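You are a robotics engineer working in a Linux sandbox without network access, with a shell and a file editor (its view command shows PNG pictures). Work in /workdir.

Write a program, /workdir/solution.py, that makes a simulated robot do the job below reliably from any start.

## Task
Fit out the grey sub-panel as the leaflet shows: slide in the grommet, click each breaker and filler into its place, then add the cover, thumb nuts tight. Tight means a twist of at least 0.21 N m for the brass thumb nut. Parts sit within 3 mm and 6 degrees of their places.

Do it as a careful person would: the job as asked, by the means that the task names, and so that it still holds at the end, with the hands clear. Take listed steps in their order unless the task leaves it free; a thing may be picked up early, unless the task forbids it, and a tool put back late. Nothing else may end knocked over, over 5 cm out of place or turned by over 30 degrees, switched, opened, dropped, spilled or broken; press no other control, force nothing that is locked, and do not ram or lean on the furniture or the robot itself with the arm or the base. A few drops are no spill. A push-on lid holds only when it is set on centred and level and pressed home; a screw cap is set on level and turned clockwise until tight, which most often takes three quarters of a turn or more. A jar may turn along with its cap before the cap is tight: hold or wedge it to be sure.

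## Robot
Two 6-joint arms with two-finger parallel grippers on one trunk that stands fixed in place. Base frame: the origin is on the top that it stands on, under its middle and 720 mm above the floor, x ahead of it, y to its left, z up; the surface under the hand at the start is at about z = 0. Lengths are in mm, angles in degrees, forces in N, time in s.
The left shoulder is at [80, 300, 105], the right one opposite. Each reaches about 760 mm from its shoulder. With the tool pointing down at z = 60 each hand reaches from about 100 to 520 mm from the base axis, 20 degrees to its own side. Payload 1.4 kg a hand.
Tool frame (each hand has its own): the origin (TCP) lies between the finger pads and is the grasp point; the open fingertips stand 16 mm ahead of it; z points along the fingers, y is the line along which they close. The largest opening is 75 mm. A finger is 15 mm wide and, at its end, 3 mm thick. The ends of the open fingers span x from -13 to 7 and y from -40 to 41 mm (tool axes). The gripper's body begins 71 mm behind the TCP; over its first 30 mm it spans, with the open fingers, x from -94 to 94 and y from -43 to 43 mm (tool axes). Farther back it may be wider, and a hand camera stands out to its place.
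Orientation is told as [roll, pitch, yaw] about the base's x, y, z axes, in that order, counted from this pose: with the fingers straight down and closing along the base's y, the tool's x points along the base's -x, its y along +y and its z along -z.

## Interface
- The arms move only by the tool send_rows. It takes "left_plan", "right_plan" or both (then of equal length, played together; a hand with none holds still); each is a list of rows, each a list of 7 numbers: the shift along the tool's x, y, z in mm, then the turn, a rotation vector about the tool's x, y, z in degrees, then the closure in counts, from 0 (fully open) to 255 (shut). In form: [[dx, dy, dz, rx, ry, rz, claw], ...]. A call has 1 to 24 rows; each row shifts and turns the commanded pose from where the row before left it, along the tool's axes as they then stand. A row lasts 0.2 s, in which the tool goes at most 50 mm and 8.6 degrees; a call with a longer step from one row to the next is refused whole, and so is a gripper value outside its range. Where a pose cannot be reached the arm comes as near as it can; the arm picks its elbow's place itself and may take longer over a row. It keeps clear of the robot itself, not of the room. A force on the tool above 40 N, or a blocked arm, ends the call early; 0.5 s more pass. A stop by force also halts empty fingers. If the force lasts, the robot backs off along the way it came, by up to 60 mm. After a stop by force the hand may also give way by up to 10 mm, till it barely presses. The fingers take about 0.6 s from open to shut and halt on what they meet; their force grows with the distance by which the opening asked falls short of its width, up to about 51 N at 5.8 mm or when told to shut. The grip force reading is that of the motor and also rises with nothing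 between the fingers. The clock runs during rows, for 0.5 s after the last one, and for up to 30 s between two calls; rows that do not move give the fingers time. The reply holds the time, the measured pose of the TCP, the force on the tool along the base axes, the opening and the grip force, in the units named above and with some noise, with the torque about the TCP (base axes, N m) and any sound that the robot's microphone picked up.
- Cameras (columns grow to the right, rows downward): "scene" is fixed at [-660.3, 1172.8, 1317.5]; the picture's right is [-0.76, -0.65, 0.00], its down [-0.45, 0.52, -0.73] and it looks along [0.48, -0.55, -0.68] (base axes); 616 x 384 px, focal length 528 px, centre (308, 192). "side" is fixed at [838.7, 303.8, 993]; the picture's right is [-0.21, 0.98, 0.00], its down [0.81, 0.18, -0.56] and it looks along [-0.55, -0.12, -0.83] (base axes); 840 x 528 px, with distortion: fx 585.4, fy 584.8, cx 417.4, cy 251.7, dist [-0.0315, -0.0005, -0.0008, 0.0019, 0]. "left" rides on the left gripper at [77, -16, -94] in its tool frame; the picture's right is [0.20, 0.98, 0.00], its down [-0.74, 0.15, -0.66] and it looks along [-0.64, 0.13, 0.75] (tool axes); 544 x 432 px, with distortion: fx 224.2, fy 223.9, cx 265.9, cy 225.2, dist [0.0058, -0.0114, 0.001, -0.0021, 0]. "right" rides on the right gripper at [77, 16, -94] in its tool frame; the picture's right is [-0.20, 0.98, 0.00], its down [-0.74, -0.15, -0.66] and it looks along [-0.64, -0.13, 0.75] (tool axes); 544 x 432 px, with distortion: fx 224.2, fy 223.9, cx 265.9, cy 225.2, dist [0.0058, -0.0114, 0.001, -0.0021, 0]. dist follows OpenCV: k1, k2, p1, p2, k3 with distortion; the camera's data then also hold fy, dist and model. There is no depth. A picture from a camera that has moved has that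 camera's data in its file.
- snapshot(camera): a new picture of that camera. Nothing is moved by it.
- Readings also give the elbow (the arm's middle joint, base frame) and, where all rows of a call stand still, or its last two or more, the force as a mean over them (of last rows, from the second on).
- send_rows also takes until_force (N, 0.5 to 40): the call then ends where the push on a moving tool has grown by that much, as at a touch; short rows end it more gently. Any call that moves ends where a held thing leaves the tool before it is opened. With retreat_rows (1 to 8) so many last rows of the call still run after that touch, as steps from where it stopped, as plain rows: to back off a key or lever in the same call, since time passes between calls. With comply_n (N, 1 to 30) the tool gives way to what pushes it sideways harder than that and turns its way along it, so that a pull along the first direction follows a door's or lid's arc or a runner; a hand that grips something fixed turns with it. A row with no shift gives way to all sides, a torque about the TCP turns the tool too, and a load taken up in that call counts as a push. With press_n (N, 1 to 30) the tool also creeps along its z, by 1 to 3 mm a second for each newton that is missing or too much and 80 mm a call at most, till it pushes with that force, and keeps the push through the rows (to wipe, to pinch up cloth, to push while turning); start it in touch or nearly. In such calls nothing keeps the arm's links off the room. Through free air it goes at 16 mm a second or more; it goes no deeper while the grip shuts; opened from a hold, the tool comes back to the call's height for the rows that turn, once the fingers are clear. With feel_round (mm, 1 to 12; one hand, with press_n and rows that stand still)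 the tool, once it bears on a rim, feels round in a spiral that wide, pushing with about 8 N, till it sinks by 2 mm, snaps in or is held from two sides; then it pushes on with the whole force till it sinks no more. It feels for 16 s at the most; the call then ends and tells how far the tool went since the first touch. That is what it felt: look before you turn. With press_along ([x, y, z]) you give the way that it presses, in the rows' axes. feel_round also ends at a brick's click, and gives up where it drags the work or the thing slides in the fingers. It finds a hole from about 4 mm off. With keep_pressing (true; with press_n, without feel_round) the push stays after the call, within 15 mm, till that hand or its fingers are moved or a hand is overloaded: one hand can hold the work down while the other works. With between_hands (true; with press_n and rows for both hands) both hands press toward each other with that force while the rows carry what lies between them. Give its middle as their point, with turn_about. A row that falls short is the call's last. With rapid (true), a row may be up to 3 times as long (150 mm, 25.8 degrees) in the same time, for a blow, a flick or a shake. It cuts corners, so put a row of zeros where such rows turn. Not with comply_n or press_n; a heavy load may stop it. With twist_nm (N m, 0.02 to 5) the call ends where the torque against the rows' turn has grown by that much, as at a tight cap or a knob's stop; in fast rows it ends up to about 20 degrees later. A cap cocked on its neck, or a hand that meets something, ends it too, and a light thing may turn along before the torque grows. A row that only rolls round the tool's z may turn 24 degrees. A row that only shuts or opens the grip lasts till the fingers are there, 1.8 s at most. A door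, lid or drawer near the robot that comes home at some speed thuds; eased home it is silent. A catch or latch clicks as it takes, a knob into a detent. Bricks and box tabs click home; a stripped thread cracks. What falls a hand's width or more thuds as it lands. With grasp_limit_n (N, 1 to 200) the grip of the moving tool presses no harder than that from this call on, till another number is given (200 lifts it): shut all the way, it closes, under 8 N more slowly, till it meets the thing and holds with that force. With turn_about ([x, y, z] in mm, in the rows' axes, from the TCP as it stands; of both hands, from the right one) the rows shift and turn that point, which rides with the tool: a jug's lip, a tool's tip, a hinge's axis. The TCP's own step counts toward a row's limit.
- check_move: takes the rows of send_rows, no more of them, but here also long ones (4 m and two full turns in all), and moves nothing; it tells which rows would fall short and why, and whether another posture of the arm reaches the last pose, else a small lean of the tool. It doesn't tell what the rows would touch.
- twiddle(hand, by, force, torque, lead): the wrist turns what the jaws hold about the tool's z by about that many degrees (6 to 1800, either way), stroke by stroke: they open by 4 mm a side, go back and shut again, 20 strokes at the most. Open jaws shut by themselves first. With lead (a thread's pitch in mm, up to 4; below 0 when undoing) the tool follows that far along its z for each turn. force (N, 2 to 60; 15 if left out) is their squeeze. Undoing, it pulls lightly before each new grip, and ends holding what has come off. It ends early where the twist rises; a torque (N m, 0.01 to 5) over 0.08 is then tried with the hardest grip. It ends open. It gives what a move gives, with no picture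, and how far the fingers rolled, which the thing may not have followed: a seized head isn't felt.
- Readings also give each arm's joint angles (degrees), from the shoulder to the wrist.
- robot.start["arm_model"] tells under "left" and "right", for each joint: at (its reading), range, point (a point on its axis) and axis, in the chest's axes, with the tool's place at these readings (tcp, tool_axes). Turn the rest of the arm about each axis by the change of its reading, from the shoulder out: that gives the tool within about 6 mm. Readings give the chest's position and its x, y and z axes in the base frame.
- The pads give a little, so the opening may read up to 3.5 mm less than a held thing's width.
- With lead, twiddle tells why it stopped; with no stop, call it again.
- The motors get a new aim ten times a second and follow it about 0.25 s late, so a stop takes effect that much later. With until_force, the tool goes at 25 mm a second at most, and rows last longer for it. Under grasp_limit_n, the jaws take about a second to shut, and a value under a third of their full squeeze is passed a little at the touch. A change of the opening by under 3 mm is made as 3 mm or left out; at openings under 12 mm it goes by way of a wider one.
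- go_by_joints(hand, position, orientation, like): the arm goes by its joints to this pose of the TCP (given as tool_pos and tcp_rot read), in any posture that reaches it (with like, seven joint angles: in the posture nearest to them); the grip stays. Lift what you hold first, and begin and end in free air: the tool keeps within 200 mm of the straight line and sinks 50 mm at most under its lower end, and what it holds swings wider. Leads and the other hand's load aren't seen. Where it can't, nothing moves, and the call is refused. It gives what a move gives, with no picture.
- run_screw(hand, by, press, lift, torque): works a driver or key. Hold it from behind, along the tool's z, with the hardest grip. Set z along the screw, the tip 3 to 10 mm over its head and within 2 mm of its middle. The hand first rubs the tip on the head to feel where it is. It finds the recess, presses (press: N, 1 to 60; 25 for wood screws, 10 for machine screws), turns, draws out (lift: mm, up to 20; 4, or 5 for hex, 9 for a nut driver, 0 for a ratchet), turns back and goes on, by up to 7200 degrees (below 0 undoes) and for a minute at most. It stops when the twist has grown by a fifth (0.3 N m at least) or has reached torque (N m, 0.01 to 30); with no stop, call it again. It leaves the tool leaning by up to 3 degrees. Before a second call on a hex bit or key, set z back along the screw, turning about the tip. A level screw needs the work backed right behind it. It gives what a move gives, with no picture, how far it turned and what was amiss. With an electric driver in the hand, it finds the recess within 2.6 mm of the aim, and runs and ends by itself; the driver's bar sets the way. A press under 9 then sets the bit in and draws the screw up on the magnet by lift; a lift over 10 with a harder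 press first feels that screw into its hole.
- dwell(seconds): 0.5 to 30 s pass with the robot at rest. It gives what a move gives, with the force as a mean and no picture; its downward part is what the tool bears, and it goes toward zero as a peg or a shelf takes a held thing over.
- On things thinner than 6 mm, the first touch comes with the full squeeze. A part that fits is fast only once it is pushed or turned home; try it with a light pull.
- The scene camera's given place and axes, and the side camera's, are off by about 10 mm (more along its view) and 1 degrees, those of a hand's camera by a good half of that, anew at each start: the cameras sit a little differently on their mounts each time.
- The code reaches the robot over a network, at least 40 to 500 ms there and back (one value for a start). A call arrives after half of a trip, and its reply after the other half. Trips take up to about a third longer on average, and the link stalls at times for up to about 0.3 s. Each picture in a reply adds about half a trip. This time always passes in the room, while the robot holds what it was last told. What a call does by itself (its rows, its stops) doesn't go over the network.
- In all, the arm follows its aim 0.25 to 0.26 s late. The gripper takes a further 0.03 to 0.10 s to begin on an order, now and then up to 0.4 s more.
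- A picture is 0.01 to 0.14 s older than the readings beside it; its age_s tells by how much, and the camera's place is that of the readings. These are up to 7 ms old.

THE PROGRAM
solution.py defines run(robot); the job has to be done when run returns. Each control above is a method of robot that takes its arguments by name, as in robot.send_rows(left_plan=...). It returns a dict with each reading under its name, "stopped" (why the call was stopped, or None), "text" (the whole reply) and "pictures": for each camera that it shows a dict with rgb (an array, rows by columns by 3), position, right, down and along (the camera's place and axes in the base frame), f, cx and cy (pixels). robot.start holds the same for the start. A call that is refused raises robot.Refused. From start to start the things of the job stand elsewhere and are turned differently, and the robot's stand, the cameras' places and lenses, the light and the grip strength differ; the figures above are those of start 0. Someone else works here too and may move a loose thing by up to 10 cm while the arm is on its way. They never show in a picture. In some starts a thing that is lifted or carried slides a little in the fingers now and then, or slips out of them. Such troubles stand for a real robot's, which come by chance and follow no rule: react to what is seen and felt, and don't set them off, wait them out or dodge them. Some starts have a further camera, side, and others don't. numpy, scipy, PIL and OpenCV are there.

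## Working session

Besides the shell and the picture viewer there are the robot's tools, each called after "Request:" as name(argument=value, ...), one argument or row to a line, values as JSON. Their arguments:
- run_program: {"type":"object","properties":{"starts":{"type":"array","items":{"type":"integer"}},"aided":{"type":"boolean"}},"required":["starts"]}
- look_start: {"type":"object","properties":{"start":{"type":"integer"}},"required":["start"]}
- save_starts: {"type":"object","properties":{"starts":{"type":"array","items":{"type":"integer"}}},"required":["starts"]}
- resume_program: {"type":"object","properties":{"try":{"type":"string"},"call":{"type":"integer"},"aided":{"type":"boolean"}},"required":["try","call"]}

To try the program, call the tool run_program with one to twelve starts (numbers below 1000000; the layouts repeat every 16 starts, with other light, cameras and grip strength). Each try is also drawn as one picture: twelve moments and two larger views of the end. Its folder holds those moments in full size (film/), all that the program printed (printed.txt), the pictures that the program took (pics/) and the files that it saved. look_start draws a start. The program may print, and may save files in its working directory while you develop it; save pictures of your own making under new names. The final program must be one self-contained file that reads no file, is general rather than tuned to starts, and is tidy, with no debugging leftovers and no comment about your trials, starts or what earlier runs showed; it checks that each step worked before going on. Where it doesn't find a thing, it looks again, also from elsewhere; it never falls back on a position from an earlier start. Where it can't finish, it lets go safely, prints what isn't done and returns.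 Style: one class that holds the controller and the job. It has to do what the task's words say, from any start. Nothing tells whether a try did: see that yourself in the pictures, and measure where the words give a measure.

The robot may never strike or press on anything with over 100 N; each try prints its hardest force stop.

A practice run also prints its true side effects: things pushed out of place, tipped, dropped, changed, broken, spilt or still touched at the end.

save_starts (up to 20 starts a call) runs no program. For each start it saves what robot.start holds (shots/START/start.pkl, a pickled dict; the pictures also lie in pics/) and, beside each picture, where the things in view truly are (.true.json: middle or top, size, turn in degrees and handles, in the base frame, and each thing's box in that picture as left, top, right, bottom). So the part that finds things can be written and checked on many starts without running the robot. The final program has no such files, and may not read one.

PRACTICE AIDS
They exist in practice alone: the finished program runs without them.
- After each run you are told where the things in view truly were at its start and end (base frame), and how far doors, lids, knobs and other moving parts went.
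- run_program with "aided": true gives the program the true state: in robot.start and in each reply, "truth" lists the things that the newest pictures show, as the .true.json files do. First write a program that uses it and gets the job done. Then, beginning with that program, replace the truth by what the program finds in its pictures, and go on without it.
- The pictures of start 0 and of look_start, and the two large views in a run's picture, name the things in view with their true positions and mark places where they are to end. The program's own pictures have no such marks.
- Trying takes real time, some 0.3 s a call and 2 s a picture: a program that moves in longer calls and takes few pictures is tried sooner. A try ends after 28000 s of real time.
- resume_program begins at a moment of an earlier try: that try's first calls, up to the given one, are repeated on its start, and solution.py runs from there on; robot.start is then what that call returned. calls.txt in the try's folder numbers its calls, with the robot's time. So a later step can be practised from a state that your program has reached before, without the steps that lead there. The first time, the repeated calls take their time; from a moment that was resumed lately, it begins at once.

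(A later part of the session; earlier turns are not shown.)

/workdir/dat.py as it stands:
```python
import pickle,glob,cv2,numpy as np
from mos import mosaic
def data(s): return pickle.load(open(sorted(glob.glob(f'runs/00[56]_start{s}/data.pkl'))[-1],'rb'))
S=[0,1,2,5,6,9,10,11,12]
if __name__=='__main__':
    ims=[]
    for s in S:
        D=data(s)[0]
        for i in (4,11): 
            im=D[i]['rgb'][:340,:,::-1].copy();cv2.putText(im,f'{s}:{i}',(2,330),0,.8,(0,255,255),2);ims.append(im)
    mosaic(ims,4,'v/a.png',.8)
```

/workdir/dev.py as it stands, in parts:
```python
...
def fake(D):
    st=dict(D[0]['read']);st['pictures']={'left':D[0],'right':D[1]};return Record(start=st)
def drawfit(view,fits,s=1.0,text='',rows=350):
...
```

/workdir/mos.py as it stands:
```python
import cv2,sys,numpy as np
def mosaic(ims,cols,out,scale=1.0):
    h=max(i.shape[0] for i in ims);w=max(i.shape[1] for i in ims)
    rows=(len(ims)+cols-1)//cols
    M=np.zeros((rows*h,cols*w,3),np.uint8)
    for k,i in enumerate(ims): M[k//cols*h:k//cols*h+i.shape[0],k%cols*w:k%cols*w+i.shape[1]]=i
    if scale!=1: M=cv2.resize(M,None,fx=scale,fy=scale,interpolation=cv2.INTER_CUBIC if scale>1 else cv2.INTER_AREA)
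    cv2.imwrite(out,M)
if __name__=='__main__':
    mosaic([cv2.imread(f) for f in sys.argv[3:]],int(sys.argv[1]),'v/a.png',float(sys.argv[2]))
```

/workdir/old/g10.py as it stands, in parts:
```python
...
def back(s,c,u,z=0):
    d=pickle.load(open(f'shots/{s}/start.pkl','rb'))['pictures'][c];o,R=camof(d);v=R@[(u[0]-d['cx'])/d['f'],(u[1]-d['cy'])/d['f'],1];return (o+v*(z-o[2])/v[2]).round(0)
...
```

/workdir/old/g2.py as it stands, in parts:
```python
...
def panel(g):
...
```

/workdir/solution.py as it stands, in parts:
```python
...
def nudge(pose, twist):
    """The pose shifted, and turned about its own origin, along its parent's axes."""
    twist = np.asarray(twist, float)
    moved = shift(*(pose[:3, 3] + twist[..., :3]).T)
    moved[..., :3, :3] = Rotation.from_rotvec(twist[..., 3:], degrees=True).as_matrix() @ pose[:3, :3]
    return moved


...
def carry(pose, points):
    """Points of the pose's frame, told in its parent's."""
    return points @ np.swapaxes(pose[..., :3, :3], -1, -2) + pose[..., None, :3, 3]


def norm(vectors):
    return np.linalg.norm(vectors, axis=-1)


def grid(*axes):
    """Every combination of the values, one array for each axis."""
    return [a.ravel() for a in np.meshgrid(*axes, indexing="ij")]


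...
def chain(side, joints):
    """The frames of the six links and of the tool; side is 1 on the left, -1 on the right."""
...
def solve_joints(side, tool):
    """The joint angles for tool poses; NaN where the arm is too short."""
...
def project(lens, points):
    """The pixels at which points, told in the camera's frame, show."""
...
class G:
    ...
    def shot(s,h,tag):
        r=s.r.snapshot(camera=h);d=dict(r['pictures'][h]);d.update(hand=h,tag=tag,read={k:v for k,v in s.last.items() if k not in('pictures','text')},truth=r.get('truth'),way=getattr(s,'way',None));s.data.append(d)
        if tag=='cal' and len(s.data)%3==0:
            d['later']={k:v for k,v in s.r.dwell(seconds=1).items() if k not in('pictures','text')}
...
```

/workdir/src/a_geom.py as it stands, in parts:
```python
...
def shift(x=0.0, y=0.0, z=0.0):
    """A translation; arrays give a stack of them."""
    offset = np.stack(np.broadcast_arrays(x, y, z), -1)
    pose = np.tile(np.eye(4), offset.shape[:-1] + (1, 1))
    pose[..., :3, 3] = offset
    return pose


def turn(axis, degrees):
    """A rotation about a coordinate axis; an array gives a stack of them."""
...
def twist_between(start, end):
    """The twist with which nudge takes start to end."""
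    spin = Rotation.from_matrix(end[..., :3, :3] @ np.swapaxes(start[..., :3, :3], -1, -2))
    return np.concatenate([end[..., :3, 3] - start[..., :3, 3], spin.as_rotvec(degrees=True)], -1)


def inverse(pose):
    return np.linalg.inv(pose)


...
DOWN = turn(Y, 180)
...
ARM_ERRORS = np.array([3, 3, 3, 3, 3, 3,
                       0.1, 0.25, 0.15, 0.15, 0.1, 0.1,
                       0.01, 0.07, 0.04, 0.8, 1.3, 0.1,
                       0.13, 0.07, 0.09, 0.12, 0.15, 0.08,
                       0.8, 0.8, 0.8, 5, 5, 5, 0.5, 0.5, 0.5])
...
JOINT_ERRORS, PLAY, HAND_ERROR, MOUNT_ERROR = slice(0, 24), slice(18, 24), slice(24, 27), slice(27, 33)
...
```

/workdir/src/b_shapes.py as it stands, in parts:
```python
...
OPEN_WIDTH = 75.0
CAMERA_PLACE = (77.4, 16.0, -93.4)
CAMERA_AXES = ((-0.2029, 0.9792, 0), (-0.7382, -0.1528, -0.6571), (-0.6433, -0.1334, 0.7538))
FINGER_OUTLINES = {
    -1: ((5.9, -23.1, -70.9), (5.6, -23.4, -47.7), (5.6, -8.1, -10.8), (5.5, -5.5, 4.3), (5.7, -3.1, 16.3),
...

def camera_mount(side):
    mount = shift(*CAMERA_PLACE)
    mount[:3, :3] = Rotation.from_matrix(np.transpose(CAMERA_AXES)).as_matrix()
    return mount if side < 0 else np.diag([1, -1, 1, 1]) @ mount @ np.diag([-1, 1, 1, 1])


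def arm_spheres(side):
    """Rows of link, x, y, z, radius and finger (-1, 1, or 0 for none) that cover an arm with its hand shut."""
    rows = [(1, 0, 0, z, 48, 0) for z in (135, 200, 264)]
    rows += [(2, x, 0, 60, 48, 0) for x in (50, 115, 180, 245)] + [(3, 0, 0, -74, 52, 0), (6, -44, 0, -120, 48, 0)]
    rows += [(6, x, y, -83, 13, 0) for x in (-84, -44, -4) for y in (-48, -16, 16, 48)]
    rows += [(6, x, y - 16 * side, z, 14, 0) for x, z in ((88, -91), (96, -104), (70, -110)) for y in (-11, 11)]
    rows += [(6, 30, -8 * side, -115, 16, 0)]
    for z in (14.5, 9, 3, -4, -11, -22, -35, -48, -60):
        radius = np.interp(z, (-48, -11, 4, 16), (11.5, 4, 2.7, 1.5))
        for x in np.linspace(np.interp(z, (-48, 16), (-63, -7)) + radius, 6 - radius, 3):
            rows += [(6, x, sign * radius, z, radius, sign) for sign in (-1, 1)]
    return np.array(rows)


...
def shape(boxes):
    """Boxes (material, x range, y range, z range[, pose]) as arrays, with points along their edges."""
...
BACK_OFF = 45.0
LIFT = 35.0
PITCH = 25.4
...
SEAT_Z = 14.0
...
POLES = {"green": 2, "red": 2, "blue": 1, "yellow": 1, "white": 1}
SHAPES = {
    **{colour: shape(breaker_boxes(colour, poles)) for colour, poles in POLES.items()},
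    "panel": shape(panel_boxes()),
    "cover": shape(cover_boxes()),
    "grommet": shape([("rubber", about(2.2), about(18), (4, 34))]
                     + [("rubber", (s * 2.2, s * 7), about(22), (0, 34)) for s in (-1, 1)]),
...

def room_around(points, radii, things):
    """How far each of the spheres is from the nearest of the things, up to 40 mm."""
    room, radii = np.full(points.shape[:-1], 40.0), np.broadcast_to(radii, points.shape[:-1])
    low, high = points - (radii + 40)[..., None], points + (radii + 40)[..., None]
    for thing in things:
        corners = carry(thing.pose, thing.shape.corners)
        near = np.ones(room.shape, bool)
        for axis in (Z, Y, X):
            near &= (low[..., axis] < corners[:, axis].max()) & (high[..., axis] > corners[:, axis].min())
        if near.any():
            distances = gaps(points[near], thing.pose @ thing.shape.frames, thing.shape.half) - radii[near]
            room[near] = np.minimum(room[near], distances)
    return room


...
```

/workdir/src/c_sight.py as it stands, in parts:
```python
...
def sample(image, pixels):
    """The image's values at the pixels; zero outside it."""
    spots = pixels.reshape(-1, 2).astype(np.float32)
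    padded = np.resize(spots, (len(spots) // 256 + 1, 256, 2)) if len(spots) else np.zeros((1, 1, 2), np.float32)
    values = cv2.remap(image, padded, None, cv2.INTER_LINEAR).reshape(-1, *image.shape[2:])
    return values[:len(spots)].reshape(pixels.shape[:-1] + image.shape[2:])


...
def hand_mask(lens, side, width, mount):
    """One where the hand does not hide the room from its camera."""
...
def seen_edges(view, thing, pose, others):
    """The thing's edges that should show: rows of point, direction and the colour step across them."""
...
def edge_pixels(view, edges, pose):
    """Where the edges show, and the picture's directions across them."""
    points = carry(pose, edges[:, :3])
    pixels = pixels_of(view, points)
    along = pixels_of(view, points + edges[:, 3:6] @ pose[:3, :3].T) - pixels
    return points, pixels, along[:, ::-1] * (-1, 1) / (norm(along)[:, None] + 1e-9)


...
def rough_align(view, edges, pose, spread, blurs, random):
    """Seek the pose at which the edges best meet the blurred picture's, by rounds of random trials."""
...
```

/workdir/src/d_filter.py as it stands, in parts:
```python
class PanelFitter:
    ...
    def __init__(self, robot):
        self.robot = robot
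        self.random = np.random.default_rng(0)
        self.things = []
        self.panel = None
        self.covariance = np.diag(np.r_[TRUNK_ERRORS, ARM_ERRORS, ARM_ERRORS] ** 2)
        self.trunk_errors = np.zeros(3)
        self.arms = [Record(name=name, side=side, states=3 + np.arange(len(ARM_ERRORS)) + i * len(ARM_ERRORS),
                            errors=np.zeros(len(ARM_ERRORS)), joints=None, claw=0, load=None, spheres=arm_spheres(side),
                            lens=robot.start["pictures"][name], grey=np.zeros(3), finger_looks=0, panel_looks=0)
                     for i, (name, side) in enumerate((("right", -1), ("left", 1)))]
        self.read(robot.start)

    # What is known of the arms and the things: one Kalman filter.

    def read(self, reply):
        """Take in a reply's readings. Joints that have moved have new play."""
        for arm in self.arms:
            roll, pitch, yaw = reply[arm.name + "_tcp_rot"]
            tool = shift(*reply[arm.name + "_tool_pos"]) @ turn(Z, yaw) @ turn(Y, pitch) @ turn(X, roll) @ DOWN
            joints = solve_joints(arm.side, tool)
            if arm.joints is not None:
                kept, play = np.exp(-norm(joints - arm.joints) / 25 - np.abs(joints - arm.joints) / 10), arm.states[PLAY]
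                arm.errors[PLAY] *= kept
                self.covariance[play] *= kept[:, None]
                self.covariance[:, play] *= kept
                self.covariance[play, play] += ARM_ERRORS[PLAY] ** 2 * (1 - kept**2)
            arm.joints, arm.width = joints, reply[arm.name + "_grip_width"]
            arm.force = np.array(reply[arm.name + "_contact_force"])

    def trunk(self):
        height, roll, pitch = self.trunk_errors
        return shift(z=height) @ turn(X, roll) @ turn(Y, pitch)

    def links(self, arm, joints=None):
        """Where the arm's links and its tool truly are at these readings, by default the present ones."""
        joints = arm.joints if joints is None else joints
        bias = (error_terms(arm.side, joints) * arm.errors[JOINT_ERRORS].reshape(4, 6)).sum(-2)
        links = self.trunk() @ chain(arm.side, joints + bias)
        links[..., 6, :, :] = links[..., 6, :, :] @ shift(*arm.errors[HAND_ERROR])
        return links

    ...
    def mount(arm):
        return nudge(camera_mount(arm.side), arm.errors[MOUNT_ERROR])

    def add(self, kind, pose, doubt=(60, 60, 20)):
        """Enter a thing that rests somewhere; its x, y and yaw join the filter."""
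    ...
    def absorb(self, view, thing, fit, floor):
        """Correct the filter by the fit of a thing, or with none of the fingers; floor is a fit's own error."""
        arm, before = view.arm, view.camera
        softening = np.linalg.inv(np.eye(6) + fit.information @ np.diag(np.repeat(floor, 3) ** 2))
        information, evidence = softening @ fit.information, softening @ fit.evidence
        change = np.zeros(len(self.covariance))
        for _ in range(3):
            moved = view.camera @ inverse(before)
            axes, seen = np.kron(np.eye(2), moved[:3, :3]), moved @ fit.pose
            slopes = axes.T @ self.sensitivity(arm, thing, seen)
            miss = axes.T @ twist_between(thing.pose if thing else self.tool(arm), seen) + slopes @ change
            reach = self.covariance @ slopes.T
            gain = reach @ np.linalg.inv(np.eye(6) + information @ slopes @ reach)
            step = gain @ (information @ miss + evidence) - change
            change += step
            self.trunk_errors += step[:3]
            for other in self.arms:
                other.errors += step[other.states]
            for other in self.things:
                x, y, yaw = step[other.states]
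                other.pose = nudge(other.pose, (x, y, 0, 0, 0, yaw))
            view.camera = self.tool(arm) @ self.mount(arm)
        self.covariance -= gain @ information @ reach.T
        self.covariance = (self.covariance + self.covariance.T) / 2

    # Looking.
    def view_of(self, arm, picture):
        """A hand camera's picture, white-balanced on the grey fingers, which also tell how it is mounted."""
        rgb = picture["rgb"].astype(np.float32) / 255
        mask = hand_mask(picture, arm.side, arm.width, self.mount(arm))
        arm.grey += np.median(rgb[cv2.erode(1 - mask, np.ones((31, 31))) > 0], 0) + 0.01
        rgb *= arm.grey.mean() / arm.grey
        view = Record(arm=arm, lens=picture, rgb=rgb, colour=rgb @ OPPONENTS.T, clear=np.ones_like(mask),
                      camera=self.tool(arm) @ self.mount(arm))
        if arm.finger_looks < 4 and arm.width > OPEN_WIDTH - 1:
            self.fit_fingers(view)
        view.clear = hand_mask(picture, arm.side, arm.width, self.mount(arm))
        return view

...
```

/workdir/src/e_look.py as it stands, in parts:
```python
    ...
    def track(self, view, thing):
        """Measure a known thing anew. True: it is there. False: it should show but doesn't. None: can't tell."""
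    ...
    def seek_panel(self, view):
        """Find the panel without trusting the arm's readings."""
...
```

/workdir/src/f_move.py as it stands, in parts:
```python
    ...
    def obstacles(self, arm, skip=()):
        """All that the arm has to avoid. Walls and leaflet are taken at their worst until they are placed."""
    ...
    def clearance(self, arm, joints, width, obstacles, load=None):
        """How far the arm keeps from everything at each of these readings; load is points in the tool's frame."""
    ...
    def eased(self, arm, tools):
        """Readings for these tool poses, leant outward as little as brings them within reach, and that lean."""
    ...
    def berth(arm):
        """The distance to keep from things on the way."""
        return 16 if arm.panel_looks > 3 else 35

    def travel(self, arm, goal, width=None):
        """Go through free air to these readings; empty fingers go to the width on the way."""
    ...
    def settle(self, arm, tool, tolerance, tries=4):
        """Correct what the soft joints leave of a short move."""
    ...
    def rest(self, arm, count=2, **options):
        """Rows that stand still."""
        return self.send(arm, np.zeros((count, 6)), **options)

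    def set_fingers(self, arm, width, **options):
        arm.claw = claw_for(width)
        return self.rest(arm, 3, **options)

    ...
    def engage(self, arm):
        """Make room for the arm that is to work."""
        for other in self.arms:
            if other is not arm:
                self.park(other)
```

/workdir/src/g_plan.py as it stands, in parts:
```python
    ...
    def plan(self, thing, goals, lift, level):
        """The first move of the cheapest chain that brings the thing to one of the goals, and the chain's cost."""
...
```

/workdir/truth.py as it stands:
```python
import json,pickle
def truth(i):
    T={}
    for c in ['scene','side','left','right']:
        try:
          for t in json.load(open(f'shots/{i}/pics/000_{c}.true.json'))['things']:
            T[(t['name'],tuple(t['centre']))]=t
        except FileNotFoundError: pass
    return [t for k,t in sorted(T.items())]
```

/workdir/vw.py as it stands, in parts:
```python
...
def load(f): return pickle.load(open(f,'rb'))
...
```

```bash
cd /workdir; cat > t14.py <<'E'
from dev import *
def cam(d):
    C=shift(*d['position']);C[:3,:3]=Rotation.from_matrix(np.transpose([d['right'],d['down'],d['along']])).as_matrix();return C
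def rp(r,h):
    a,b,c=r[h+'_tcp_rot'];return shift(*r[h+'_tool_pos'])@turn(Z,c)@turn(Y,b)@turn(X,a)@DOWN
for s in (0,5,9):
    D=data(s)[0];print(D[3]['position'],D[3]['right'],D[3]['read']['left_tcp_rot'],D[3]['read']['left_joint angles'])
    for h,side in(('left',1),('right',-1)):
        W=np.array([twist_between(np.eye(4),inverse(rp(d['read'],h))@cam(d)@inverse(camera_mount(side))) for d in D if d['hand']==h]);print(s,h,W[0],W.mean(0),W.std(0))
E
python3 t14.py
```

```text
[272.7   7.  224.7] [-0.96 -0.28 -0.05] [0.1, -4.2, 100.1] [-99.8, -19.8, 0.0, 111.5, 84.1, 90.1, 0.4]
0 left [ 0.56 -1.21  0.77 -0.05  0.14  0.08] [-0.19 -0.66  0.47  0.02  0.07  0.03] [0.58 0.72 0.38 0.08 0.04 0.04]
0 right [ 0.08  0.19  0.05 -0.07  0.13 -0.03] [-0.01  0.07 -0.06 -0.05  0.05  0.01] [0.25 0.27 0.27 0.06 0.08 0.1 ]
[ 288.6 -148.1  312.6] [0.95 0.09 0.3 ] [0.0, -4.0, 0.1] [-0.3, -20.1, 0.0, 112.2, 83.9, 90.0, -0.2]
5 left [-2.02  0.66  3.98  0.03  0.03  0.05] [-2.02  0.83  3.94 -0.02  0.06 -0.02] [0.44 0.49 0.24 0.07 0.05 0.08]
5 right [ 0.16 -0.19  0.11 -0.08  0.08 -0.04] [ 0.05  0.11 -0.09 -0.01  0.03 -0.02] [0.33 0.36 0.15 0.06 0.05 0.06]
[ 339.4 -109.1  268.5] [0.76 0.63 0.16] [0.0, -4.1, 0.1] [0.2, -19.9, 0.0, 111.8, 84.0, 90.0, 0.3]
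9 left [-0.7  -0.12  0.31  0.1   0.07  0.02] [-0.58 -0.22  0.47  0.02  0.09 -0.05] [0.38 0.35 0.24 0.04 0.03 0.04]
9 right [ 0.24  0.14  0.31  0.08  0.15 -0.05] [ 0.19  0.19 -0.18  0.04  0.03 -0.03] [0.27 0.23 0.23 0.05 0.06 0.06]
```

```bash
cd /workdir; python3 - <<'E'
p='src/d_filter.py';s=open(p).read()
a=s.index('        self.read(robot.start)');b=s.index('    def trunk(self)')
s=s[:a]+'''        self.read(robot.start)
        for arm in self.arms:
            arm.given_mount = inverse(chain(arm.side, arm.joints)[6]) @ camera_pose(arm.lens)

    # What is known of the arms and the things: one Kalman filter.

    def read(self, reply):
        for arm in self.arms:
            roll, pitch, yaw = reply[arm.name + "_tcp_rot"]
            self.place_arm(arm, shift(*reply[arm.name + "_tool_pos"]) @ turn(Z, yaw) @ turn(Y, pitch) @ turn(X, roll) @ DOWN)
            arm.width = reply[arm.name + "_grip_width"]

    def place_arm(self, arm, tool):
        """Take in a reading of the tool's pose. Joints that have moved have new play."""
        joints = solve_joints(arm.side, tool)
        if arm.joints is not None:
            kept, play = np.exp(-norm(joints - arm.joints) / 25 - np.abs(joints - arm.joints) / 10), arm.states[PLAY]
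            arm.errors[PLAY] *= kept
            self.covariance[play] *= kept[:, None]
            self.covariance[:, play] *= kept
            self.covariance[play, play] += ARM_ERRORS[PLAY] ** 2 * (1 - kept**2)
        arm.joints = joints
        if arm.load:
            arm.load.pose = self.tool(arm) @ arm.load.grip

'''+s[b:]
s=s.replace("return nudge(camera_mount(arm.side), arm.errors[MOUNT_ERROR])","return nudge(arm.given_mount, arm.errors[MOUNT_ERROR])")
s=s.replace('''        rgb = picture["rgb"].astype(np.float32) / 255
''','''        self.place_arm(arm, camera_pose(picture) @ inverse(arm.given_mount))
        rgb = picture["rgb"].astype(np.float32) / 255
''')
s=s.replace('''            view.camera = self.tool(arm) @ self.mount(arm)
''','''            view.camera = self.tool(arm) @ self.mount(arm)
        if arm.load:
            arm.load.pose = self.tool(arm) @ arm.load.grip
''')
open(p,'w').write(s)
p='src/b_shapes.py';s=open(p).read()
a=s.index('CAMERA_PLACE');b=s.index('FINGER_OUTLINES = {');s=s[:a]+s[b:]
a=s.index('def camera_mount');b=s.index('def arm_spheres')
s=s[:a]+'''def camera_pose(picture):
    pose = shift(*picture["position"])
    pose[:3, :3] = Rotation.from_matrix(np.transpose([picture[axis] for axis in ("right", "down", "along")])).as_matrix()
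    return pose


'''+s[b:]
open(p,'w').write(s)
p='dev.py';s=open(p).read()
s=s.replace("st=dict(D[0]['read']);st['pictures']={'left':D[0],'right':D[1]};return Record(start=st)","st=dict(D[0]['read']);st['pictures']={'left':D[0],'right':D[1]};return Record(start=st)")
open(p,'w').write(s)
E
cat > src/h_survey.py <<'E'

    # Finding the things.

    def look(self, arm):
        """Take a picture and bring all that shows in it up to date; the view tells what was found again."""
        view = self.view_of(arm, self.robot.snapshot(camera=arm.name)["pictures"][arm.name])
        view.panel_found = arm.panel_looks >= 2 and self.track(view, self.panel)
        if not view.panel_found and view.panel_found is not None and not arm.load:
            view.panel_found = self.seek_panel(view)
        arm.panel_looks += bool(view.panel_found)
        view.found = []
        if arm.panel_looks >= 3:
            for thing in sorted(self.things, key=lambda thing: norm(thing.pose[:3, 3] - view.camera[:3, 3])):
                if thing is not self.panel and self.track(view, thing):
                    view.found.append(thing.number)
        return view

    def lookouts(self, arm):
        """Clear postures from which the camera looks at the table."""
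        postures = self.random.uniform((-120, -25, -62, -32, -40, -104), (120, 60, 40, -11, 40, 104), (9000, 6))
        height = self.links(arm, postures)[:, 6, Z, 3]
        postures = postures[(height > 125) & (height < 230)]
        return postures[self.clearance(arm, postures, OPEN_WIDTH, self.obstacles(arm)) > self.berth(arm) + 3]

    def in_sight(self, arm, joints, points, farthest, steepest):
        """Which of the points the camera has in view at each of the readings, near enough and from high enough."""
        cameras = self.links(arm, joints)[:, 6] @ self.mount(arm)
        local = carry(inverse(cameras), points)
        clear = cv2.erode(hand_mask(arm.lens, arm.side, OPEN_WIDTH, self.mount(arm)), np.ones((25, 25)))
        shows = (sample(clear, project(arm.lens, local)) > 0.5) & (local[..., Z] > 50)
        return shows & (norm(local) < farthest) & (cameras[:, None, Z, 3] - points[:, Z] > steepest * norm(local))

    def visit(self, arm, posture):
        """Look from a posture, if there is a way to it."""
        try:
            self.travel(arm, posture, OPEN_WIDTH)
        except RuntimeError:
            return None
        return self.look(arm)

    def find_panel(self):
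        """Search the strip ahead of the robot with both cameras."""
        for arm in self.arms:
            self.look(arm)
        x, y = grid(np.arange(200, 401, 50.0), np.arange(-500, 501, 50.0))
        cells, wanted = np.c_[x, y, 0 * x + 15], np.ones(len(x))
        for arm in [arm for arm in self.arms for _ in range(3)] * 4:
            if self.panel:
                return
            postures = self.lookouts(arm)
            postures = postures[np.abs(postures[:, 0] + 25 * arm.side) < 45]
            seen = self.in_sight(arm, postures, cells, 430, 0.55)
            best = (seen @ wanted / (1 + np.abs(postures - arm.joints).max(1) / 100)).argmax()
            wanted[seen[best]] *= 0.3
            self.visit(arm, postures[best])
        if not self.panel:
            raise RuntimeError("the panel is not found")

    def calibrate(self, arm):
        """Learn an arm's errors by looking at the panel from very different postures."""
        self.engage(arm)
        x, y = grid(np.linspace(-100, 100, 5), np.linspace(-120, 120, 5))
        visited = [arm.joints]
        while arm.panel_looks < 7 and len(visited) < 16:
            postures = self.lookouts(arm)
            share = self.in_sight(arm, postures, carry(self.panel.pose, np.c_[x, y, 0 * x + 20]), 470, 0.5).mean(1)
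            postures = postures[share > (0.7 if arm.panel_looks > 2 else 0.85) * share.max()]
            visited.append(postures[norm((postures[:, None] - visited) * (2, 2, 2, 3, 2, 0.7)).min(1).argmax()])
            self.visit(arm, visited[-1])
        if arm.panel_looks < 3:
            raise RuntimeError(f"the {arm.name} camera does not find the panel")
E
cat > src/i_handle.py <<'E'

    # Taking and leaving things.

    def check_load(self, arm):
        """Raise if what the hand held is gone."""
        if arm.load and arm.width < arm.load.width - 7:
            kind, arm.load = arm.load.kind, None
            raise RuntimeError(f"the {kind} has slipped out of the fingers")

    def measure_load(self, view):
        """Measure how the held thing lies in the fingers."""
        arm, thing = view.arm, view.arm.load
        tool = self.tool(arm)
        lever = np.eye(6)
        lever[:3, 3:] = np.radians(np.cross(np.eye(3), thing.grip[:3, 3])).T
        lever = np.kron(np.eye(2), tool[:3, :3]) @ lever
        for doubt in (1, 3):
            spread = lever @ np.diag(np.square((2 * doubt, 0.5, 2 * doubt, 0.7, 3 * doubt, 0.7))) @ lever.T
            start = thing.pose
            if doubt > 1:
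                start = rough_align(view, seen_edges(view, thing, start, []), start, spread, (4, 3, 2), self.random)
            fit = self.fit(view, thing, start, thing.pose, spread)
            if fit and fit.share > 0.5:
                thing.pose, thing.grip = fit.pose, inverse(tool) @ fit.pose
                return True
        return False

    def take(self, move):
        """Grip a thing, after a last look at it, and lift it."""
        arm, thing, hold = move.arm, move.thing, move.hold
        self.engage(arm)
        self.travel(arm, self.eased(arm, thing.pose @ hold.tool @ shift(z=-BACK_OFF))[0], hold.opening)
        if thing.number not in self.look(arm).found:
            raise RuntimeError(f"the {thing.kind} is not where it was")
        self.glide(arm, thing.pose @ hold.tool @ shift(z=-BACK_OFF + 8))
        if self.glide(arm, thing.pose @ hold.tool @ shift(z=-3), until_force=25)["stopped"]:
            raise RuntimeError(f"the fingers have met something at the {thing.kind}")
        self.look(arm)
        self.settle(arm, thing.pose @ hold.tool, 1.2, 3)
        self.set_fingers(arm, 0)
        if not -5 < arm.width - hold.width < 2.5:
            raise RuntimeError(f"the fingers do not hold the {thing.kind} as they should")
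        thing.width, thing.grip = arm.width, centred(inverse(self.tool(arm)) @ thing.pose, inverse(hold.tool))
        self.things.remove(thing)
        arm.load = thing
        self.glide(arm, shift(z=LIFT) @ self.tool(arm))
        self.check_load(arm)

    def tool_for(self, arm, pose):
        """The tool's pose that brings its load to this one."""
        return pose @ inverse(arm.load.grip)

    def bring(self, arm, pose, lift):
        """Carry the load to a place above a pose, and look how it lies in the fingers there."""
        self.travel(arm, self.eased(arm, shift(z=lift) @ self.tool_for(arm, pose))[0])
        self.measure_load(self.look(arm))

    def press(self, arm, force, count=3, **options):
        """Push straight down."""
        return self.rest(arm, count, press_n=force, press_along=[*map(float, -self.tool(arm)[Z, :3])], **options)

    def let_go(self, arm, opening):
        """Open the fingers and draw them back."""
        self.set_fingers(arm, opening)
        arm.load = None
        self.glide(arm, self.tool(arm) @ shift(z=-BACK_OFF))

    def set_down(self, move):
        """Leave the load on the table, and find it there again."""
        arm, kind = move.arm, move.thing.kind
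        self.bring(arm, move.pose, LIFT)
        self.glide(arm, shift(z=7) @ self.tool_for(arm, move.pose))
        self.settle(arm, shift(z=3) @ self.tool_for(arm, move.pose), 2, 2)
        self.press(arm, 3)
        x, y, _, _, _, yaw = twist_between(move.pose, arm.load.pose)
        thing = self.add(kind, nudge(move.pose, (x, y, 0, 0, 0, yaw)), (3, 3, 3))
        self.let_go(arm, move.hold.opening)
        self.look(arm)
        return thing
E
python3 - <<'E'
p='/workdir/src/b_shapes.py';s=open(p).read()
s=s.replace('''def room_around(''','''def centred(grip, nominal):
    """A thing's pose in the tool's frame once the fingers have shut on it: they centre and square it."""
    _, _, _, _, tilt, _ = twist_between(nominal, grip)
    pivot = carry(grip @ inverse(nominal), np.zeros((1, 3)))[0]
    return shift(pivot[X], 0, pivot[Z]) @ turn(Y, tilt) @ nominal


def room_around(''')
open(p,'w').write(s)
E
cat > devbase.py <<'E'


# ---- development only
import pickle,time,os,base64,zlib,traceback
np.set_printoptions(precision=2,suppress=True,linewidth=200)
KIND={'blue':'blue','yellow':'yellow','red':'red','green':'green','white':'white','black':'grommet','grey':'cover','brass':'nut','leaflet':'leaflet'}
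def truth_pose(t):
    k=KIND.get(t['name'].split()[0])
    if not k: return None,None
    x,y,z=t['centre'];a=t['yaw']
    if k in POLES and t['tilt']>45: T=shift(x,y,POLES[k]*PITCH/2-.4)@turn(Z,a+180*(k=='white'))@turn(Y,90)@turn(Z,90)@shift(z=-SHAPES[k].middle[2])
    elif k=='leaflet': T=shift(x,y)@turn(Z,a+90)@shift(-96.5)
    else: T=shift(x,y)@turn(Z,a+90*(k in('cover','grommet')))
    return k,T
LOG=open('log.txt','w')
def log(*a): print(*a,file=LOG,flush=True)
class Spy:
    def __init__(s,r,n=0): s.r=r;s.n=n;s.start=r.start;s.last=None;s.truth=None
    def __getattr__(s,name):
        f=getattr(s.r,name)
        def g(**k):
            s.n+=1;rep=f(**k);s.last=rep
            if rep.get('truth'): s.truth=rep['truth']
            if name!='snapshot':
                h='left' if 'left_plan' in k or k.get('hand')=='left' else 'right';o={a:b for a,b in k.items() if 'plan' not in a and a!='press_along'}
                extra=[l for l in rep['text'].split('\n') if not l.startswith(('left','right','time_s','chest','truth'))]
                log('  #%d %s %s %s %s t%.0f F%s M%s w%.1f'%(s.n,name[:4],h[0],len(k.get(h+'_plan',[])),o or '',rep['time_s'],rep[h+'_contact_force'],rep[h+'_moment'],rep[h+'_grip_width']),' '.join(extra)[:400])
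            return rep
        return g
def pose6(T): return np.r_[T[:3,3],Rotation.from_matrix(T[:3,:3]).as_euler('xyz',degrees=True)].round(1)
class Dev(PanelFitter):
    marks=[]
    def checkpoint(s,name):
        d={k:v for k,v in s.__dict__.items() if k not in('robot','marks','lastview')}
        os.makedirs('ck',exist_ok=True);pickle.dump(d,open('ck/%d.pkl'%s.robot.n,'wb'));log('CK',s.robot.n,name,'cpu %.0f'%time.process_time())
    def fit(s,view,thing,*a,**k):
        f=super().fit(view,thing,*a,**k)
        if f:
            view.__dict__.setdefault('dots',{})[thing.number]=(edge_pixels(view,f.edges,f.pose)[1],f.agrees,thing.kind,f.share,f.surprise,twist_between(thing.pose,f.pose))
        return f
    def dump(s,view):
        im=cv2.resize((255*np.clip(view.rgb[:340,:,::-1],0,1)**.8).astype(np.uint8),None,fx=1.5,fy=1.5,interpolation=cv2.INTER_CUBIC)
        for u,ok,*_ in getattr(view,'dots',{}).values():
            for p,w in zip(u,ok): cv2.circle(im,tuple((((p+.5)*1.5-.5)*16).astype(int).tolist()),12,(0,255,0) if w else (0,0,255),-1,cv2.LINE_AA,4)
        cv2.putText(im,str(s.robot.n),(2,im.shape[0]-6),0,.8,(0,255,255),2);os.makedirs('ov',exist_ok=True);cv2.imwrite('ov/%d.jpg'%s.robot.n,im)
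    def look(s,arm,*a,**k):
        s.checkpoint_look(arm)
        v=super().look(arm,*a,**k);s.dump(v);s.lastview=v
        log('  #%d look %s p%s'%(s.robot.n,arm.name[0],v.panel_found),' '.join('%s%d:%.2f/%.1f'%(k[:3],n,sh,norm(w[:3]))+'!'*(n not in v.found and k!='panel') for n,(u,ok,k,sh,su,w) in getattr(v,'dots',{}).items()))
        return v
    def checkpoint_look(s,arm): pass
    def measure_load(s,view):
        g=view.arm.load.grip;r=super().measure_load(view);s.dump(view);d=getattr(view,'dots',{}).get(view.arm.load.number)
        log('     load',r,d and round(d[3],2),twist_between(g,view.arm.load.grip));return r
    def take(s,m):
        s.checkpoint('take %s%d %s tilt %d w %d at %s -> %s last %s cost %.0f'%(m.thing.kind,m.thing.number,m.arm.name,m.hold.tilt,m.hold.width,pose6(m.thing.pose),pose6(m.pose),m.last,m.cost));return super().take(m)
    def glide(s,arm,tool,*a,**k):
        r=super().glide(arm,tool,*a,**k);log('     miss',twist_between(tool,s.tool(arm)));return r
    def seed(s):
        T=s.robot.start['truth'];T=T['things'] if isinstance(T,dict) else T;seen=set()
        for t in T:
            k,P=truth_pose(t)
            if k and tuple(t['centre']) not in seen and t['centre'][1]>s.panel.pose[1,3]-700: seen.add(tuple(t['centre']));s.add(k,P,(5,5,2))
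def begin(robot,state=None,n=0):
    if state is None: return Dev(Spy(robot))
    J=Dev.__new__(Dev);J.__dict__.update(pickle.loads(zlib.decompress(base64.b64decode(state))));J.robot=Spy(robot,n);return J
E
cat > build.py <<'E'
import sys,glob,pickle,zlib,base64
src=''.join(open(f).read() for f in sorted(glob.glob('src/[a-y]_*.py')))
if len(sys.argv)==1: open('solution.py','w').write(src+open('src/z_run.py').read());sys.exit()
st='STATE=None;CALL=0\n'
if len(sys.argv)>2:
    st='STATE=%r;CALL=%s\n'%(base64.b64encode(zlib.compress(open(f'runs/{sys.argv[2]}/ck/{sys.argv[3]}.pkl','rb').read())).decode(),sys.argv[3])
open('solution.py','w').write(src+open('devbase.py').read()+st+open(sys.argv[1]).read())
E
cat > x1.py <<'E'
def run(robot):
    J=begin(robot,STATE,CALL)
    try:
        J.find_panel()
        for arm in J.arms: J.calibrate(arm)
        J.seed();log(J.panel.pose[:2,3],J.trunk_errors,J.arms[0].errors[:6],J.arms[1].errors[:6]);J.checkpoint('calibrated')
        goals=J.panel.pose@shift(45,12.7,SEAT_Z)@turn(Z,np.array([0,180.]))
        for n in range(4):
            m=min([p for p in [J.plan(t,goals,72,12) for t in J.things if t.kind=='yellow'] if p],key=lambda p:p.cost)
            J.take(m)
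            if m.last: break
            J.set_down(m)
        J.bring(m.arm,m.pose,72);J.checkpoint('above')
    except Exception: log(traceback.format_exc());print('failed')
E
python3 build.py x1.py; python3 -c "import ast;ast.parse(open('solution.py').read())"
```

```text
(no output)
```

Request:
run_program(
  starts=[0,10],
  aided=true,
)

```text
start 0: the program ran to its end; ended at 171 s after 88 calls; force stops 0; side effects: sp yellow1 is still touched; picture: runs/007_start0/film.png
truly, at the start (base frame, mm): black cable grommet middle [161.0, 609.0, 17.0], turned 90.0 degrees; grey panel cover middle [289.0, 421.0, 13.0], turned 7.0 degrees; green double breaker middle [449.0, 169.0, 25.0], turned -121.0 degrees; yellow single breaker middle [396.0, -35.0, 12.0], turned 110.0 degrees; blue single breaker middle [514.0, -158.0, 12.0], turned 167.0 degrees; yellow single breaker middle [127.0, -11.0, 12.0], turned 150.0 degrees; white blank filler middle [133.0, -126.0, 12.0], turned 40.0 degrees; blue single breaker middle [400.0, -186.0, 12.0], turned 41.0 degrees; white blank filler middle [286.0, -271.0, 12.0], turned -174.0 degrees; yellow single breaker middle [276.0, -114.0, 12.0], turned 156.0 degrees; blue single breaker middle [115.0, 126.0, 12.0], turned 104.0 degrees; red double breaker middle [234.0, -368.0, 25.0], turned 114.0 degrees; brass thumb nut middle [536.0, 489.0, 9.0], turned -58.0 degrees; brass thumb nut middle [509.0, 405.0, 9.0], turned -110.0 degrees; leaflet middle [609.0, 141.0, 133.0], turned -91.0 degrees
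truly, at the end (base frame, mm): black cable grommet middle [161.0, 609.0, 17.0], turned 90.0 degrees; grey panel cover middle [289.0, 421.0, 13.0], turned 7.0 degrees; green double breaker middle [449.0, 169.0, 25.0], turned -121.0 degrees; yellow single breaker middle [396.0, -35.0, 12.0], turned 110.0 degrees; blue single breaker middle [514.0, -158.0, 12.0], turned 167.0 degrees; yellow single breaker middle [127.0, -11.0, 12.0], turned 150.0 degrees; white blank filler middle [133.0, -126.0, 12.0], turned 40.0 degrees; blue single breaker middle [400.0, -186.0, 12.0], turned 41.0 degrees; white blank filler middle [286.0, -271.0, 12.0], turned -174.0 degrees; yellow single breaker middle [338.0, 152.0, 121.0], turned -90.0 degrees; blue single breaker middle [115.0, 126.0, 12.0], turned 104.0 degrees; red double breaker middle [234.0, -368.0, 25.0], turned 114.0 degrees; brass thumb nut middle [536.0, 489.0, 9.0], turned -58.0 degrees; brass thumb nut middle [509.0, 405.0, 9.0], turned -110.0 degrees; leaflet middle [609.0, 141.0, 133.0], turned -91.0 degrees; handle dome middle [245.0, -805.0, 16.0], turned -90.0 degrees

start 10: the program ran to its end; ended at 59 s after 26 calls; force stops 0; side effects: none; picture: runs/007_start10/film.png
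truly, at the start (base frame, mm): black cable grommet middle [111.0, 674.0, 17.0], turned -161.0 degrees; grey panel cover middle [317.0, 635.0, 13.0], turned 167.0 degrees; green double breaker middle [360.0, 105.0, 25.0], turned 168.0 degrees; yellow single breaker middle [353.0, -38.0, 12.0], turned 11.0 degrees; blue single breaker middle [516.0, 51.0, 12.0], turned -166.0 degrees; yellow single breaker middle [271.0, 127.0, 12.0], turned -105.0 degrees; white blank filler middle [456.0, 222.0, 12.0], turned -44.0 degrees; blue single breaker middle [155.0, -17.0, 12.0], turned -30.0 degrees; white blank filler middle [287.0, -131.0, 12.0], turned 5.0 degrees; yellow single breaker middle [468.0, -47.0, 12.0], turned -123.0 degrees; blue single breaker middle [462.0, 355.0, 12.0], turned -157.0 degrees; red double breaker middle [108.0, 144.0, 25.0], turned -127.0 degrees; brass thumb nut middle [270.0, 821.0, 9.0], turned -59.0 degrees; brass thumb nut middle [99.0, 556.0, 9.0], turned 116.0 degrees; leaflet middle [619.0, 340.0, 133.0], turned -90.0 degrees; handle dome middle [330.0, -605.0, 16.0], turned -90.0 degrees
truly, at the end (base frame, mm): black cable grommet middle [111.0, 674.0, 17.0], turned -161.0 degrees; grey panel cover middle [317.0, 635.0, 13.0], turned 167.0 degrees; green double breaker middle [360.0, 105.0, 25.0], turned 168.0 degrees; yellow single breaker middle [353.0, -38.0, 12.0], turned 11.0 degrees; blue single breaker middle [516.0, 51.0, 12.0], turned -166.0 degrees; yellow single breaker middle [271.0, 127.0, 12.0], turned -105.0 degrees; white blank filler middle [456.0, 222.0, 12.0], turned -44.0 degrees; blue single breaker middle [155.0, -17.0, 12.0], turned -30.0 degrees; white blank filler middle [287.0, -131.0, 12.0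], turned 5.0 degrees; yellow single breaker middle [468.0, -47.0, 12.0], turned -123.0 degrees; blue single breaker middle [462.0, 355.0, 12.0], turned -157.0 degrees; red double breaker middle [108.0, 144.0, 25.0], turned -127.0 degrees; brass thumb nut middle [270.0, 821.0, 9.0], turned -59.0 degrees; brass thumb nut middle [99.0, 556.0, 9.0], turned 116.0 degrees
failed
```

```bash
cd /workdir; cat runs/007_start0/log.txt | cut -c1-210; tail -32 runs/007_start10/log.txt | cut -c1-150 | grep -v send
```

```text
  #1 look r pFalse 
  #2 look l pFalse 
  #3 send r 7  t3 F[0.6, -0.1, 0.4] M[0.02, -0.02, 0.02] w75.0 
  #4 look r pTrue pan69:0.77/11.8
  #5 send l 17  t7 F[1.1, 1.4, 0.1] M[-0.01, -0.02, 0.02] w75.0 
  #6 send r 8  t9 F[-0.3, 2.8, 0.7] M[-0.02, 0.03, 0.0] w75.0 
  #7 look r pTrue pan69:0.71/16.2
  #8 send r 14  t13 F[0.1, -0.2, 0.7] M[-0.01, 0.01, 0.01] w75.0 
  #9 look r pTrue pan69:0.71/1.6
  #10 send r 22  t18 F[-0.4, -0.1, -0.1] M[-0.01, 0.04, -0.01] w75.0 
  #11 look r pTrue pan69:0.79/0.6
  #12 send r 21  t23 F[-2.7, -3.9, -1.7] M[0.03, 0.03, 0.05] w75.0 
  #13 look r pTrue pan69:0.79/2.3
  #14 send r 24  t29 F[0.1, 0.8, -0.3] M[0.0, -0.03, -0.04] w75.0 
  #15 look r pTrue pan69:0.74/1.9
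  #16 send r 24  t35 F[-0.4, 0.5, 0.5] M[-0.03, 0.0, 0.01] w75.0 
  #17 send r 8  t37 F[1.0, 1.4, 0.2] M[0.02, 0.01, -0.01] w75.0 
  #18 look r pTrue pan69:0.76/1.3
  #19 send r 21  t42 F[0.7, -1.4, 0.5] M[-0.05, -0.02, -0.03] w75.0 
  #20 send l 24  t48 F[-2.8, 1.4, -2.9] M[0.01, -0.02, 0.04] w75.0 
  #21 send l 5  t49 F[0.3, 1.5, -0.6] M[-0.02, 0.02, -0.06] w75.0 
  #22 look l pTrue pan69:0.69/15.6
  #23 send l 24  t55 F[-3.4, -1.2, -2.0] M[0.05, 0.02, 0.0] w75.0 
  #24 send l 1  t56 F[-0.2, -0.5, 0.2] M[0.03, -0.04, -0.02] w75.0 
  #25 look l pTrue pan69:0.70/6.9
  #26 send l 24  t62 F[2.3, 1.1, 0.1] M[0.02, 0.0, -0.03] w75.0 
  #27 send l 8  t64 F[2.3, 0.2, 1.3] M[0.02, -0.05, -0.09] w75.0 
  #28 look l pTrue pan69:0.82/3.0
  #29 send l 24  t70 F[2.4, -0.9, 1.1] M[-0.02, 0.05, 0.07] w75.0 
  #30 send l 12  t73 F[0.0, 0.8, -2.4] M[0.01, 0.02, 0.03] w75.0 
  #31 look l pTrue pan69:0.71/0.5
  #32 send l 22  t78 F[0.4, -0.9, 0.9] M[0.01, 0.0, -0.01] w75.0 
  #33 look l pTrue pan69:0.78/0.6
  #34 send l 6  t80 F[-1.3, -0.5, -1.0] M[0.03, -0.01, 0.02] w75.0 
  #35 look l pTrue pan69:0.75/1.7
  #36 send l 24  t86 F[1.2, 0.0, 0.3] M[-0.01, 0.03, 0.01] w75.0 
  #37 look l pTrue pan69:0.62/0.5
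[299.02 135.5 ] [-2.59 -0.12 -0.82] [-1.15  0.42  0.22  0.61  0.07  2.41] [-1.3   0.46 -0.7  -1.45  0.57 -0.99]
CK 37 calibrated cpu 3
CK 37 take yellow99 right tilt 90 w 58 at [ 303.9 -126.4   12.3   90.     0.  -114. ] -> [337.7 -68.5  12.3  90.    0.  -87.5] last False cost 25 cpu 5
  #38 send l 24  t94 F[-1.2, -0.5, -1.1] M[-0.01, -0.01, -0.04] w75.0 
  #39 send l 9  t96 F[0.4, -0.9, -0.5] M[0.02, 0.01, -0.03] w75.0 
  #40 send r 15  t100 F[-1.1, 0.3, 0.1] M[-0.01, 0.01, 0.02] w75.0 
  #41 look r pNone yel99:0.88/6.0 yel81:0.76/6.7 blu93:0.86/6.8 red105:0.90/8.2 blu84:0.94/8.0
  #42 send r 2  t101 F[-1.0, 0.2, -1.4] M[-0.01, 0.0, -0.03] w75.0 
     miss [ 0.34  0.58 -0.32  0.23 -0.12  0.05]
  #43 send r 4 {'until_force': 25} t103 F[-0.3, 0.1, 1.1] M[-0.03, 0.01, -0.01] w75.0 
     miss [ 2.64  0.22  0.97  0.21 -0.07 -0.09]
  #44 look r pNone yel99:0.80/1.0 yel81:0.68/0.9 blu93:0.75/0.7
  #45 send r 2  t104 F[-1.7, -0.9, -0.2] M[0.0, 0.02, 0.01] w75.0 
     miss [-0.37 -0.84 -1.79 -0.33 -0.16  0.03]
  #46 send r 2  t106 F[-0.6, -0.6, -1.1] M[0.0, -0.02, 0.02] w75.0 
     miss [-0.96 -0.15 -0.81  0.07  0.19  0.02]
  #47 send r 2  t106 F[-0.7, -0.8, 0.4] M[0.01, -0.01, 0.0] w75.0 
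     miss [-0.08 -0.37  0.28  0.03  0.11  0.02]
  #48 send r 3  t108 F[-0.6, 0.0, 0.9] M[-0.03, 0.05, -0.01] w57.4 
  #49 send r 5  t109 F[-0.3, -0.7, -0.8] M[0.02, -0.04, 0.01] w57.4 
     miss [-1.43 -0.86 -3.97 -0.33  0.54 -0.04]
  #50 send r 5  t111 F[-0.9, -0.7, -0.8] M[0.01, -0.01, -0.03] w57.4 
  #51 look r pTrue pan69:0.67/1.5 gre78:0.75/7.3 lea114:1.00/14.8!
     load True 0.95 [-0.5  -0.8   1.05  0.1  -1.03  0.11]
  #52 send r 5  t113 F[2.9, 2.6, -1.2] M[-0.03, -0.01, 0.02] w57.4 
     miss [-0.13 -0.37 -0.65  0.02 -0.15  0.14]
  #53 send r 2  t114 F[-0.2, 0.4, -0.2] M[-0.03, -0.01, 0.0] w57.4 
     miss [ 0.51  0.49  0.85  0.02 -0.15  0.24]
  #54 send r 3 {'press_n': 3} t115 F[-0.5, 0.3, 1.3] M[-0.08, -0.09, -0.02] w57.4 
  #55 send r 3  t117 F[-1.2, -1.2, 0.1] M[-0.03, -0.03, 0.0] w74.5 
  #56 send r 7  t119 F[0.3, -1.0, 0.5] M[0.02, -0.02, -0.01] w74.5 
     miss [-1.26 -0.64 -3.83 -0.3   0.51  0.02]
  #57 look r pTrue pan69:0.71/0.5 yel117:0.85/1.4 yel81:0.85/2.0 whi96:0.82/6.5 gre78:0.80/0.5 lea114:1.00/15.2!
CK 57 take yellow117 right tilt 45 w 58 at [337.4 -68.2  12.3  90.    0.  -87.1] -> [ 241.6  -51.     0.     0.     0.  -157.6] last False cost 16 cpu 9
  #58 send r 9  t124 F[0.4, -0.6, -0.5] M[0.0, 0.01, 0.06] w74.5 
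  #59 look r pFalse pan69:0.49/1.0 yel117:0.76/1.9 yel81:0.78/0.9 blu93:0.94/0.5 lea114:0.91/8.6!
  #60 send r 2  t125 F[0.0, 0.1, 1.0] M[0.0, 0.01, 0.0] w74.5 
     miss [-0.97  1.15  2.47  0.53 -0.36  0.11]
  #61 send r 4 {'until_force': 25} t127 F[-1.6, -1.9, 0.9] M[0.03, 0.03, 0.0] w74.5 
     miss [-0.14 -0.69 -2.28 -0.28  0.06 -0.08]
  #62 look r pNone pan69:0.31/0.7 yel117:0.61/1.4 yel81:0.58/0.5 blu84:1.00/0.8 lea114:0.96/9.6!
  #63 send r 2  t128 F[-1.3, -0.4, 0.2] M[0.01, 0.02, 0.0] w74.5 
     miss [-0.06  0.85  0.84  0.41 -0.06 -0.1 ]
  #64 send r 2  t129 F[-0.4, -0.1, 0.2] M[0.01, -0.02, 0.0] w74.5 
     miss [ 0.14  0.04 -0.21 -0.15  0.06 -0.06]
  #65 send r 3  t131 F[0.3, 0.5, -0.4] M[0.0, 0.01, 0.02] w57.4 
  #66 send r 5  t132 F[0.3, 0.0, -1.8] M[0.02, 0.0, 0.01] w57.4 
     miss [-3.08 -3.36 -5.48 -1.02  0.81  0.11]
  #67 send r 20  t137 F[1.8, 0.9, -2.0] M[0.05, 0.0, 0.06] w57.4 
  #68 look r pTrue pan69:0.81/2.2 yel87:0.86/2.1 whi90:0.98/2.9 yel81:0.73/0.7
     load True 0.88 [ 0.81 -0.14  1.12 -0.34  1.82 -0.15]
  #69 send r 5  t139 F[0.1, 0.2, -0.1] M[0.04, -0.04, -0.01] w57.4 
     miss [-1.81 -0.64  0.82  0.44 -0.24  0.1 ]
  #70 send r 2  t140 F[-0.8, -0.9, -0.2] M[0.02, -0.02, -0.01] w57.4 
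     miss [-0.84 -0.8  -0.24 -0.01  0.43  0.15]
  #71 send r 3 {'press_n': 3} t141 F[0.6, 0.0, 0.6] M[-0.05, -0.02, -0.01] w57.4 
  #72 send r 3  t143 F[0.4, 0.2, 0.0] M[0.01, 0.0, -0.02] w75.0 
  #73 send r 7  t145 F[-0.2, 0.6, 0.2] M[0.02, 0.01, 0.02] w75.0 
     miss [-1.67 -0.19 -1.77 -0.02  0.47 -0.03]
  #74 look r pTrue pan69:0.77/1.2 yel120:0.74/1.2 whi90:0.88/0.7 yel81:0.74/0.5 yel87:0.93/0.6
CK 74 take yellow120 left tilt 0 w 58 at [ 243.1  -50.3    0.     0.     0.  -157.5] -> [344.3 147.3  14.    0.    0.  178.8] last True cost 8 cpu 12
  #75 send r 17  t151 F[0.3, -0.4, -0.7] M[-0.05, -0.03, 0.01] w75.0 
  #76 send l 24  t156 F[3.8, -1.6, 2.2] M[0.05, 0.04, 0.0] w75.0 
  #77 send l 7  t158 F[0.8, -2.0, 0.9] M[0.02, 0.0, 0.05] w75.0 
  #78 look l pTrue pan69:0.74/1.0 yel120:0.81/1.1 whi90:0.82/1.6 yel81:0.72/1.0 blu93:0.89/2.0 whi96:0.90/0.3 lea114:0.97/14.9!
  #79 send l 2  t160 F[0.6, -1.5, 0.6] M[0.01, -0.01, -0.02] w75.0 
     miss [-0.27  2.48 -1.04  0.44 -0.17 -0.09]
  #80 send l 4 {'until_force': 25} t162 F[2.8, -4.6, 1.5] M[0.08, -0.01, -0.02] w75.0 
     miss [ 3.26 -0.98  3.64 -0.09 -0.44  0.11]
  #81 look l pTrue pan69:0.56/1.4 yel120:0.57/1.4 whi90:0.76/2.0 yel81:0.69/1.1 lea114:0.95/15.0!
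  #82 send l 2  t163 F[-1.3, 2.6, 0.7] M[-0.02, 0.0, 0.0] w75.0 
     miss [-0.44  1.72 -0.82  0.21  0.1  -0.22]
  #83 send l 2  t164 F[-0.8, 1.2, 0.2] M[-0.01, 0.02, 0.01] w75.0 
     miss [ 0.14 -0.62  2.22 -0.24 -0.09 -0.22]
  #84 send l 2  t165 F[0.0, 0.7, -0.1] M[-0.03, 0.0, -0.01] w75.0 
     miss [-0.8   0.38 -0.38  0.11  0.08  0.18]
  #85 send l 3  t166 F[1.0, -0.5, -0.9] M[0.0, 0.01, -0.03] w57.4 
  #86 send l 5  t168 F[0.6, 0.6, -1.9] M[-0.02, -0.01, -0.03] w57.4 
     miss [-0.48 -0.24 -5.28  0.28  0.22  0.02]
  #87 send l 10  t170 F[0.8, -1.1, -1.0] M[0.03, 0.04, -0.02] w57.4 
  #88 look l pTrue pan69:0.76/0.8 gre78:0.72/2.0 yel81:0.94/0.4
     load True 0.71 [-1.39  0.84 -0.02 -0.27 -0.23  0.09]
CK 88 above cpu 12
  #5 look r pTrue pan72:0.70/24.8
  #7 look r pFalse pan72:0.35/16.6
  #9 look r pTrue pan72:0.67/0.9
  #12 look r pTrue pan72:0.74/5.3
  #15 look r pTrue pan72:0.68/3.8
  #17 look r pTrue pan72:0.74/1.5
  #20 look r pTrue pan72:0.70/4.6
  #22 look r pTrue pan72:0.69/1.3
  #26 look l pTrue pan72:0.75/4.7
Traceback (most recent call last):
  File "solution.py", line 1181, in run
    for arm in J.arms: J.calibrate(arm)
                       ~~~~~~~~~~~^^^^^
  File "solution.py", line 1027, in calibrate
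    visited.append(postures[norm((postures[:, None] - visited) * (2, 2, 2, 3, 2, 0.7)).min(1).argmax()])
                            ~~~~~~~~~~~~~~~~~~~~~~~~~~~~~~~~~~~~~~~~~~~~~~~~~~~~~~~~~~~~~~~~~~~~~~~~^^
ValueError: attempt to get argmax of an empty sequence
```

```bash
cd /workdir; head -27 runs/007_start10/log.txt | cut -c1-120 | tail -8; python3 mos.py 3 0.62 runs/007_start0/ov/{44,59,62,68,81,88}.jpg
```

```text
  #20 look r pTrue pan72:0.70/4.6
  #21 send r 17  t48 F[-0.9, -4.4, -3.0] M[0.07, 0.0, 0.0] w75.1 
  #22 look r pTrue pan72:0.69/1.3
  #23 send r 13  t52 F[1.4, 0.4, 1.7] M[0.04, -0.04, 0.04] w75.1 
  #24 send l 24  t57 F[1.4, -0.8, 0.3] M[-0.01, 0.08, 0.01] w75.1 
  #25 send l 1  t58 F[0.1, 0.5, 0.9] M[0.0, 0.01, -0.01] w75.1 
  #26 look l pTrue pan72:0.75/4.7
Traceback (most recent call last):
```

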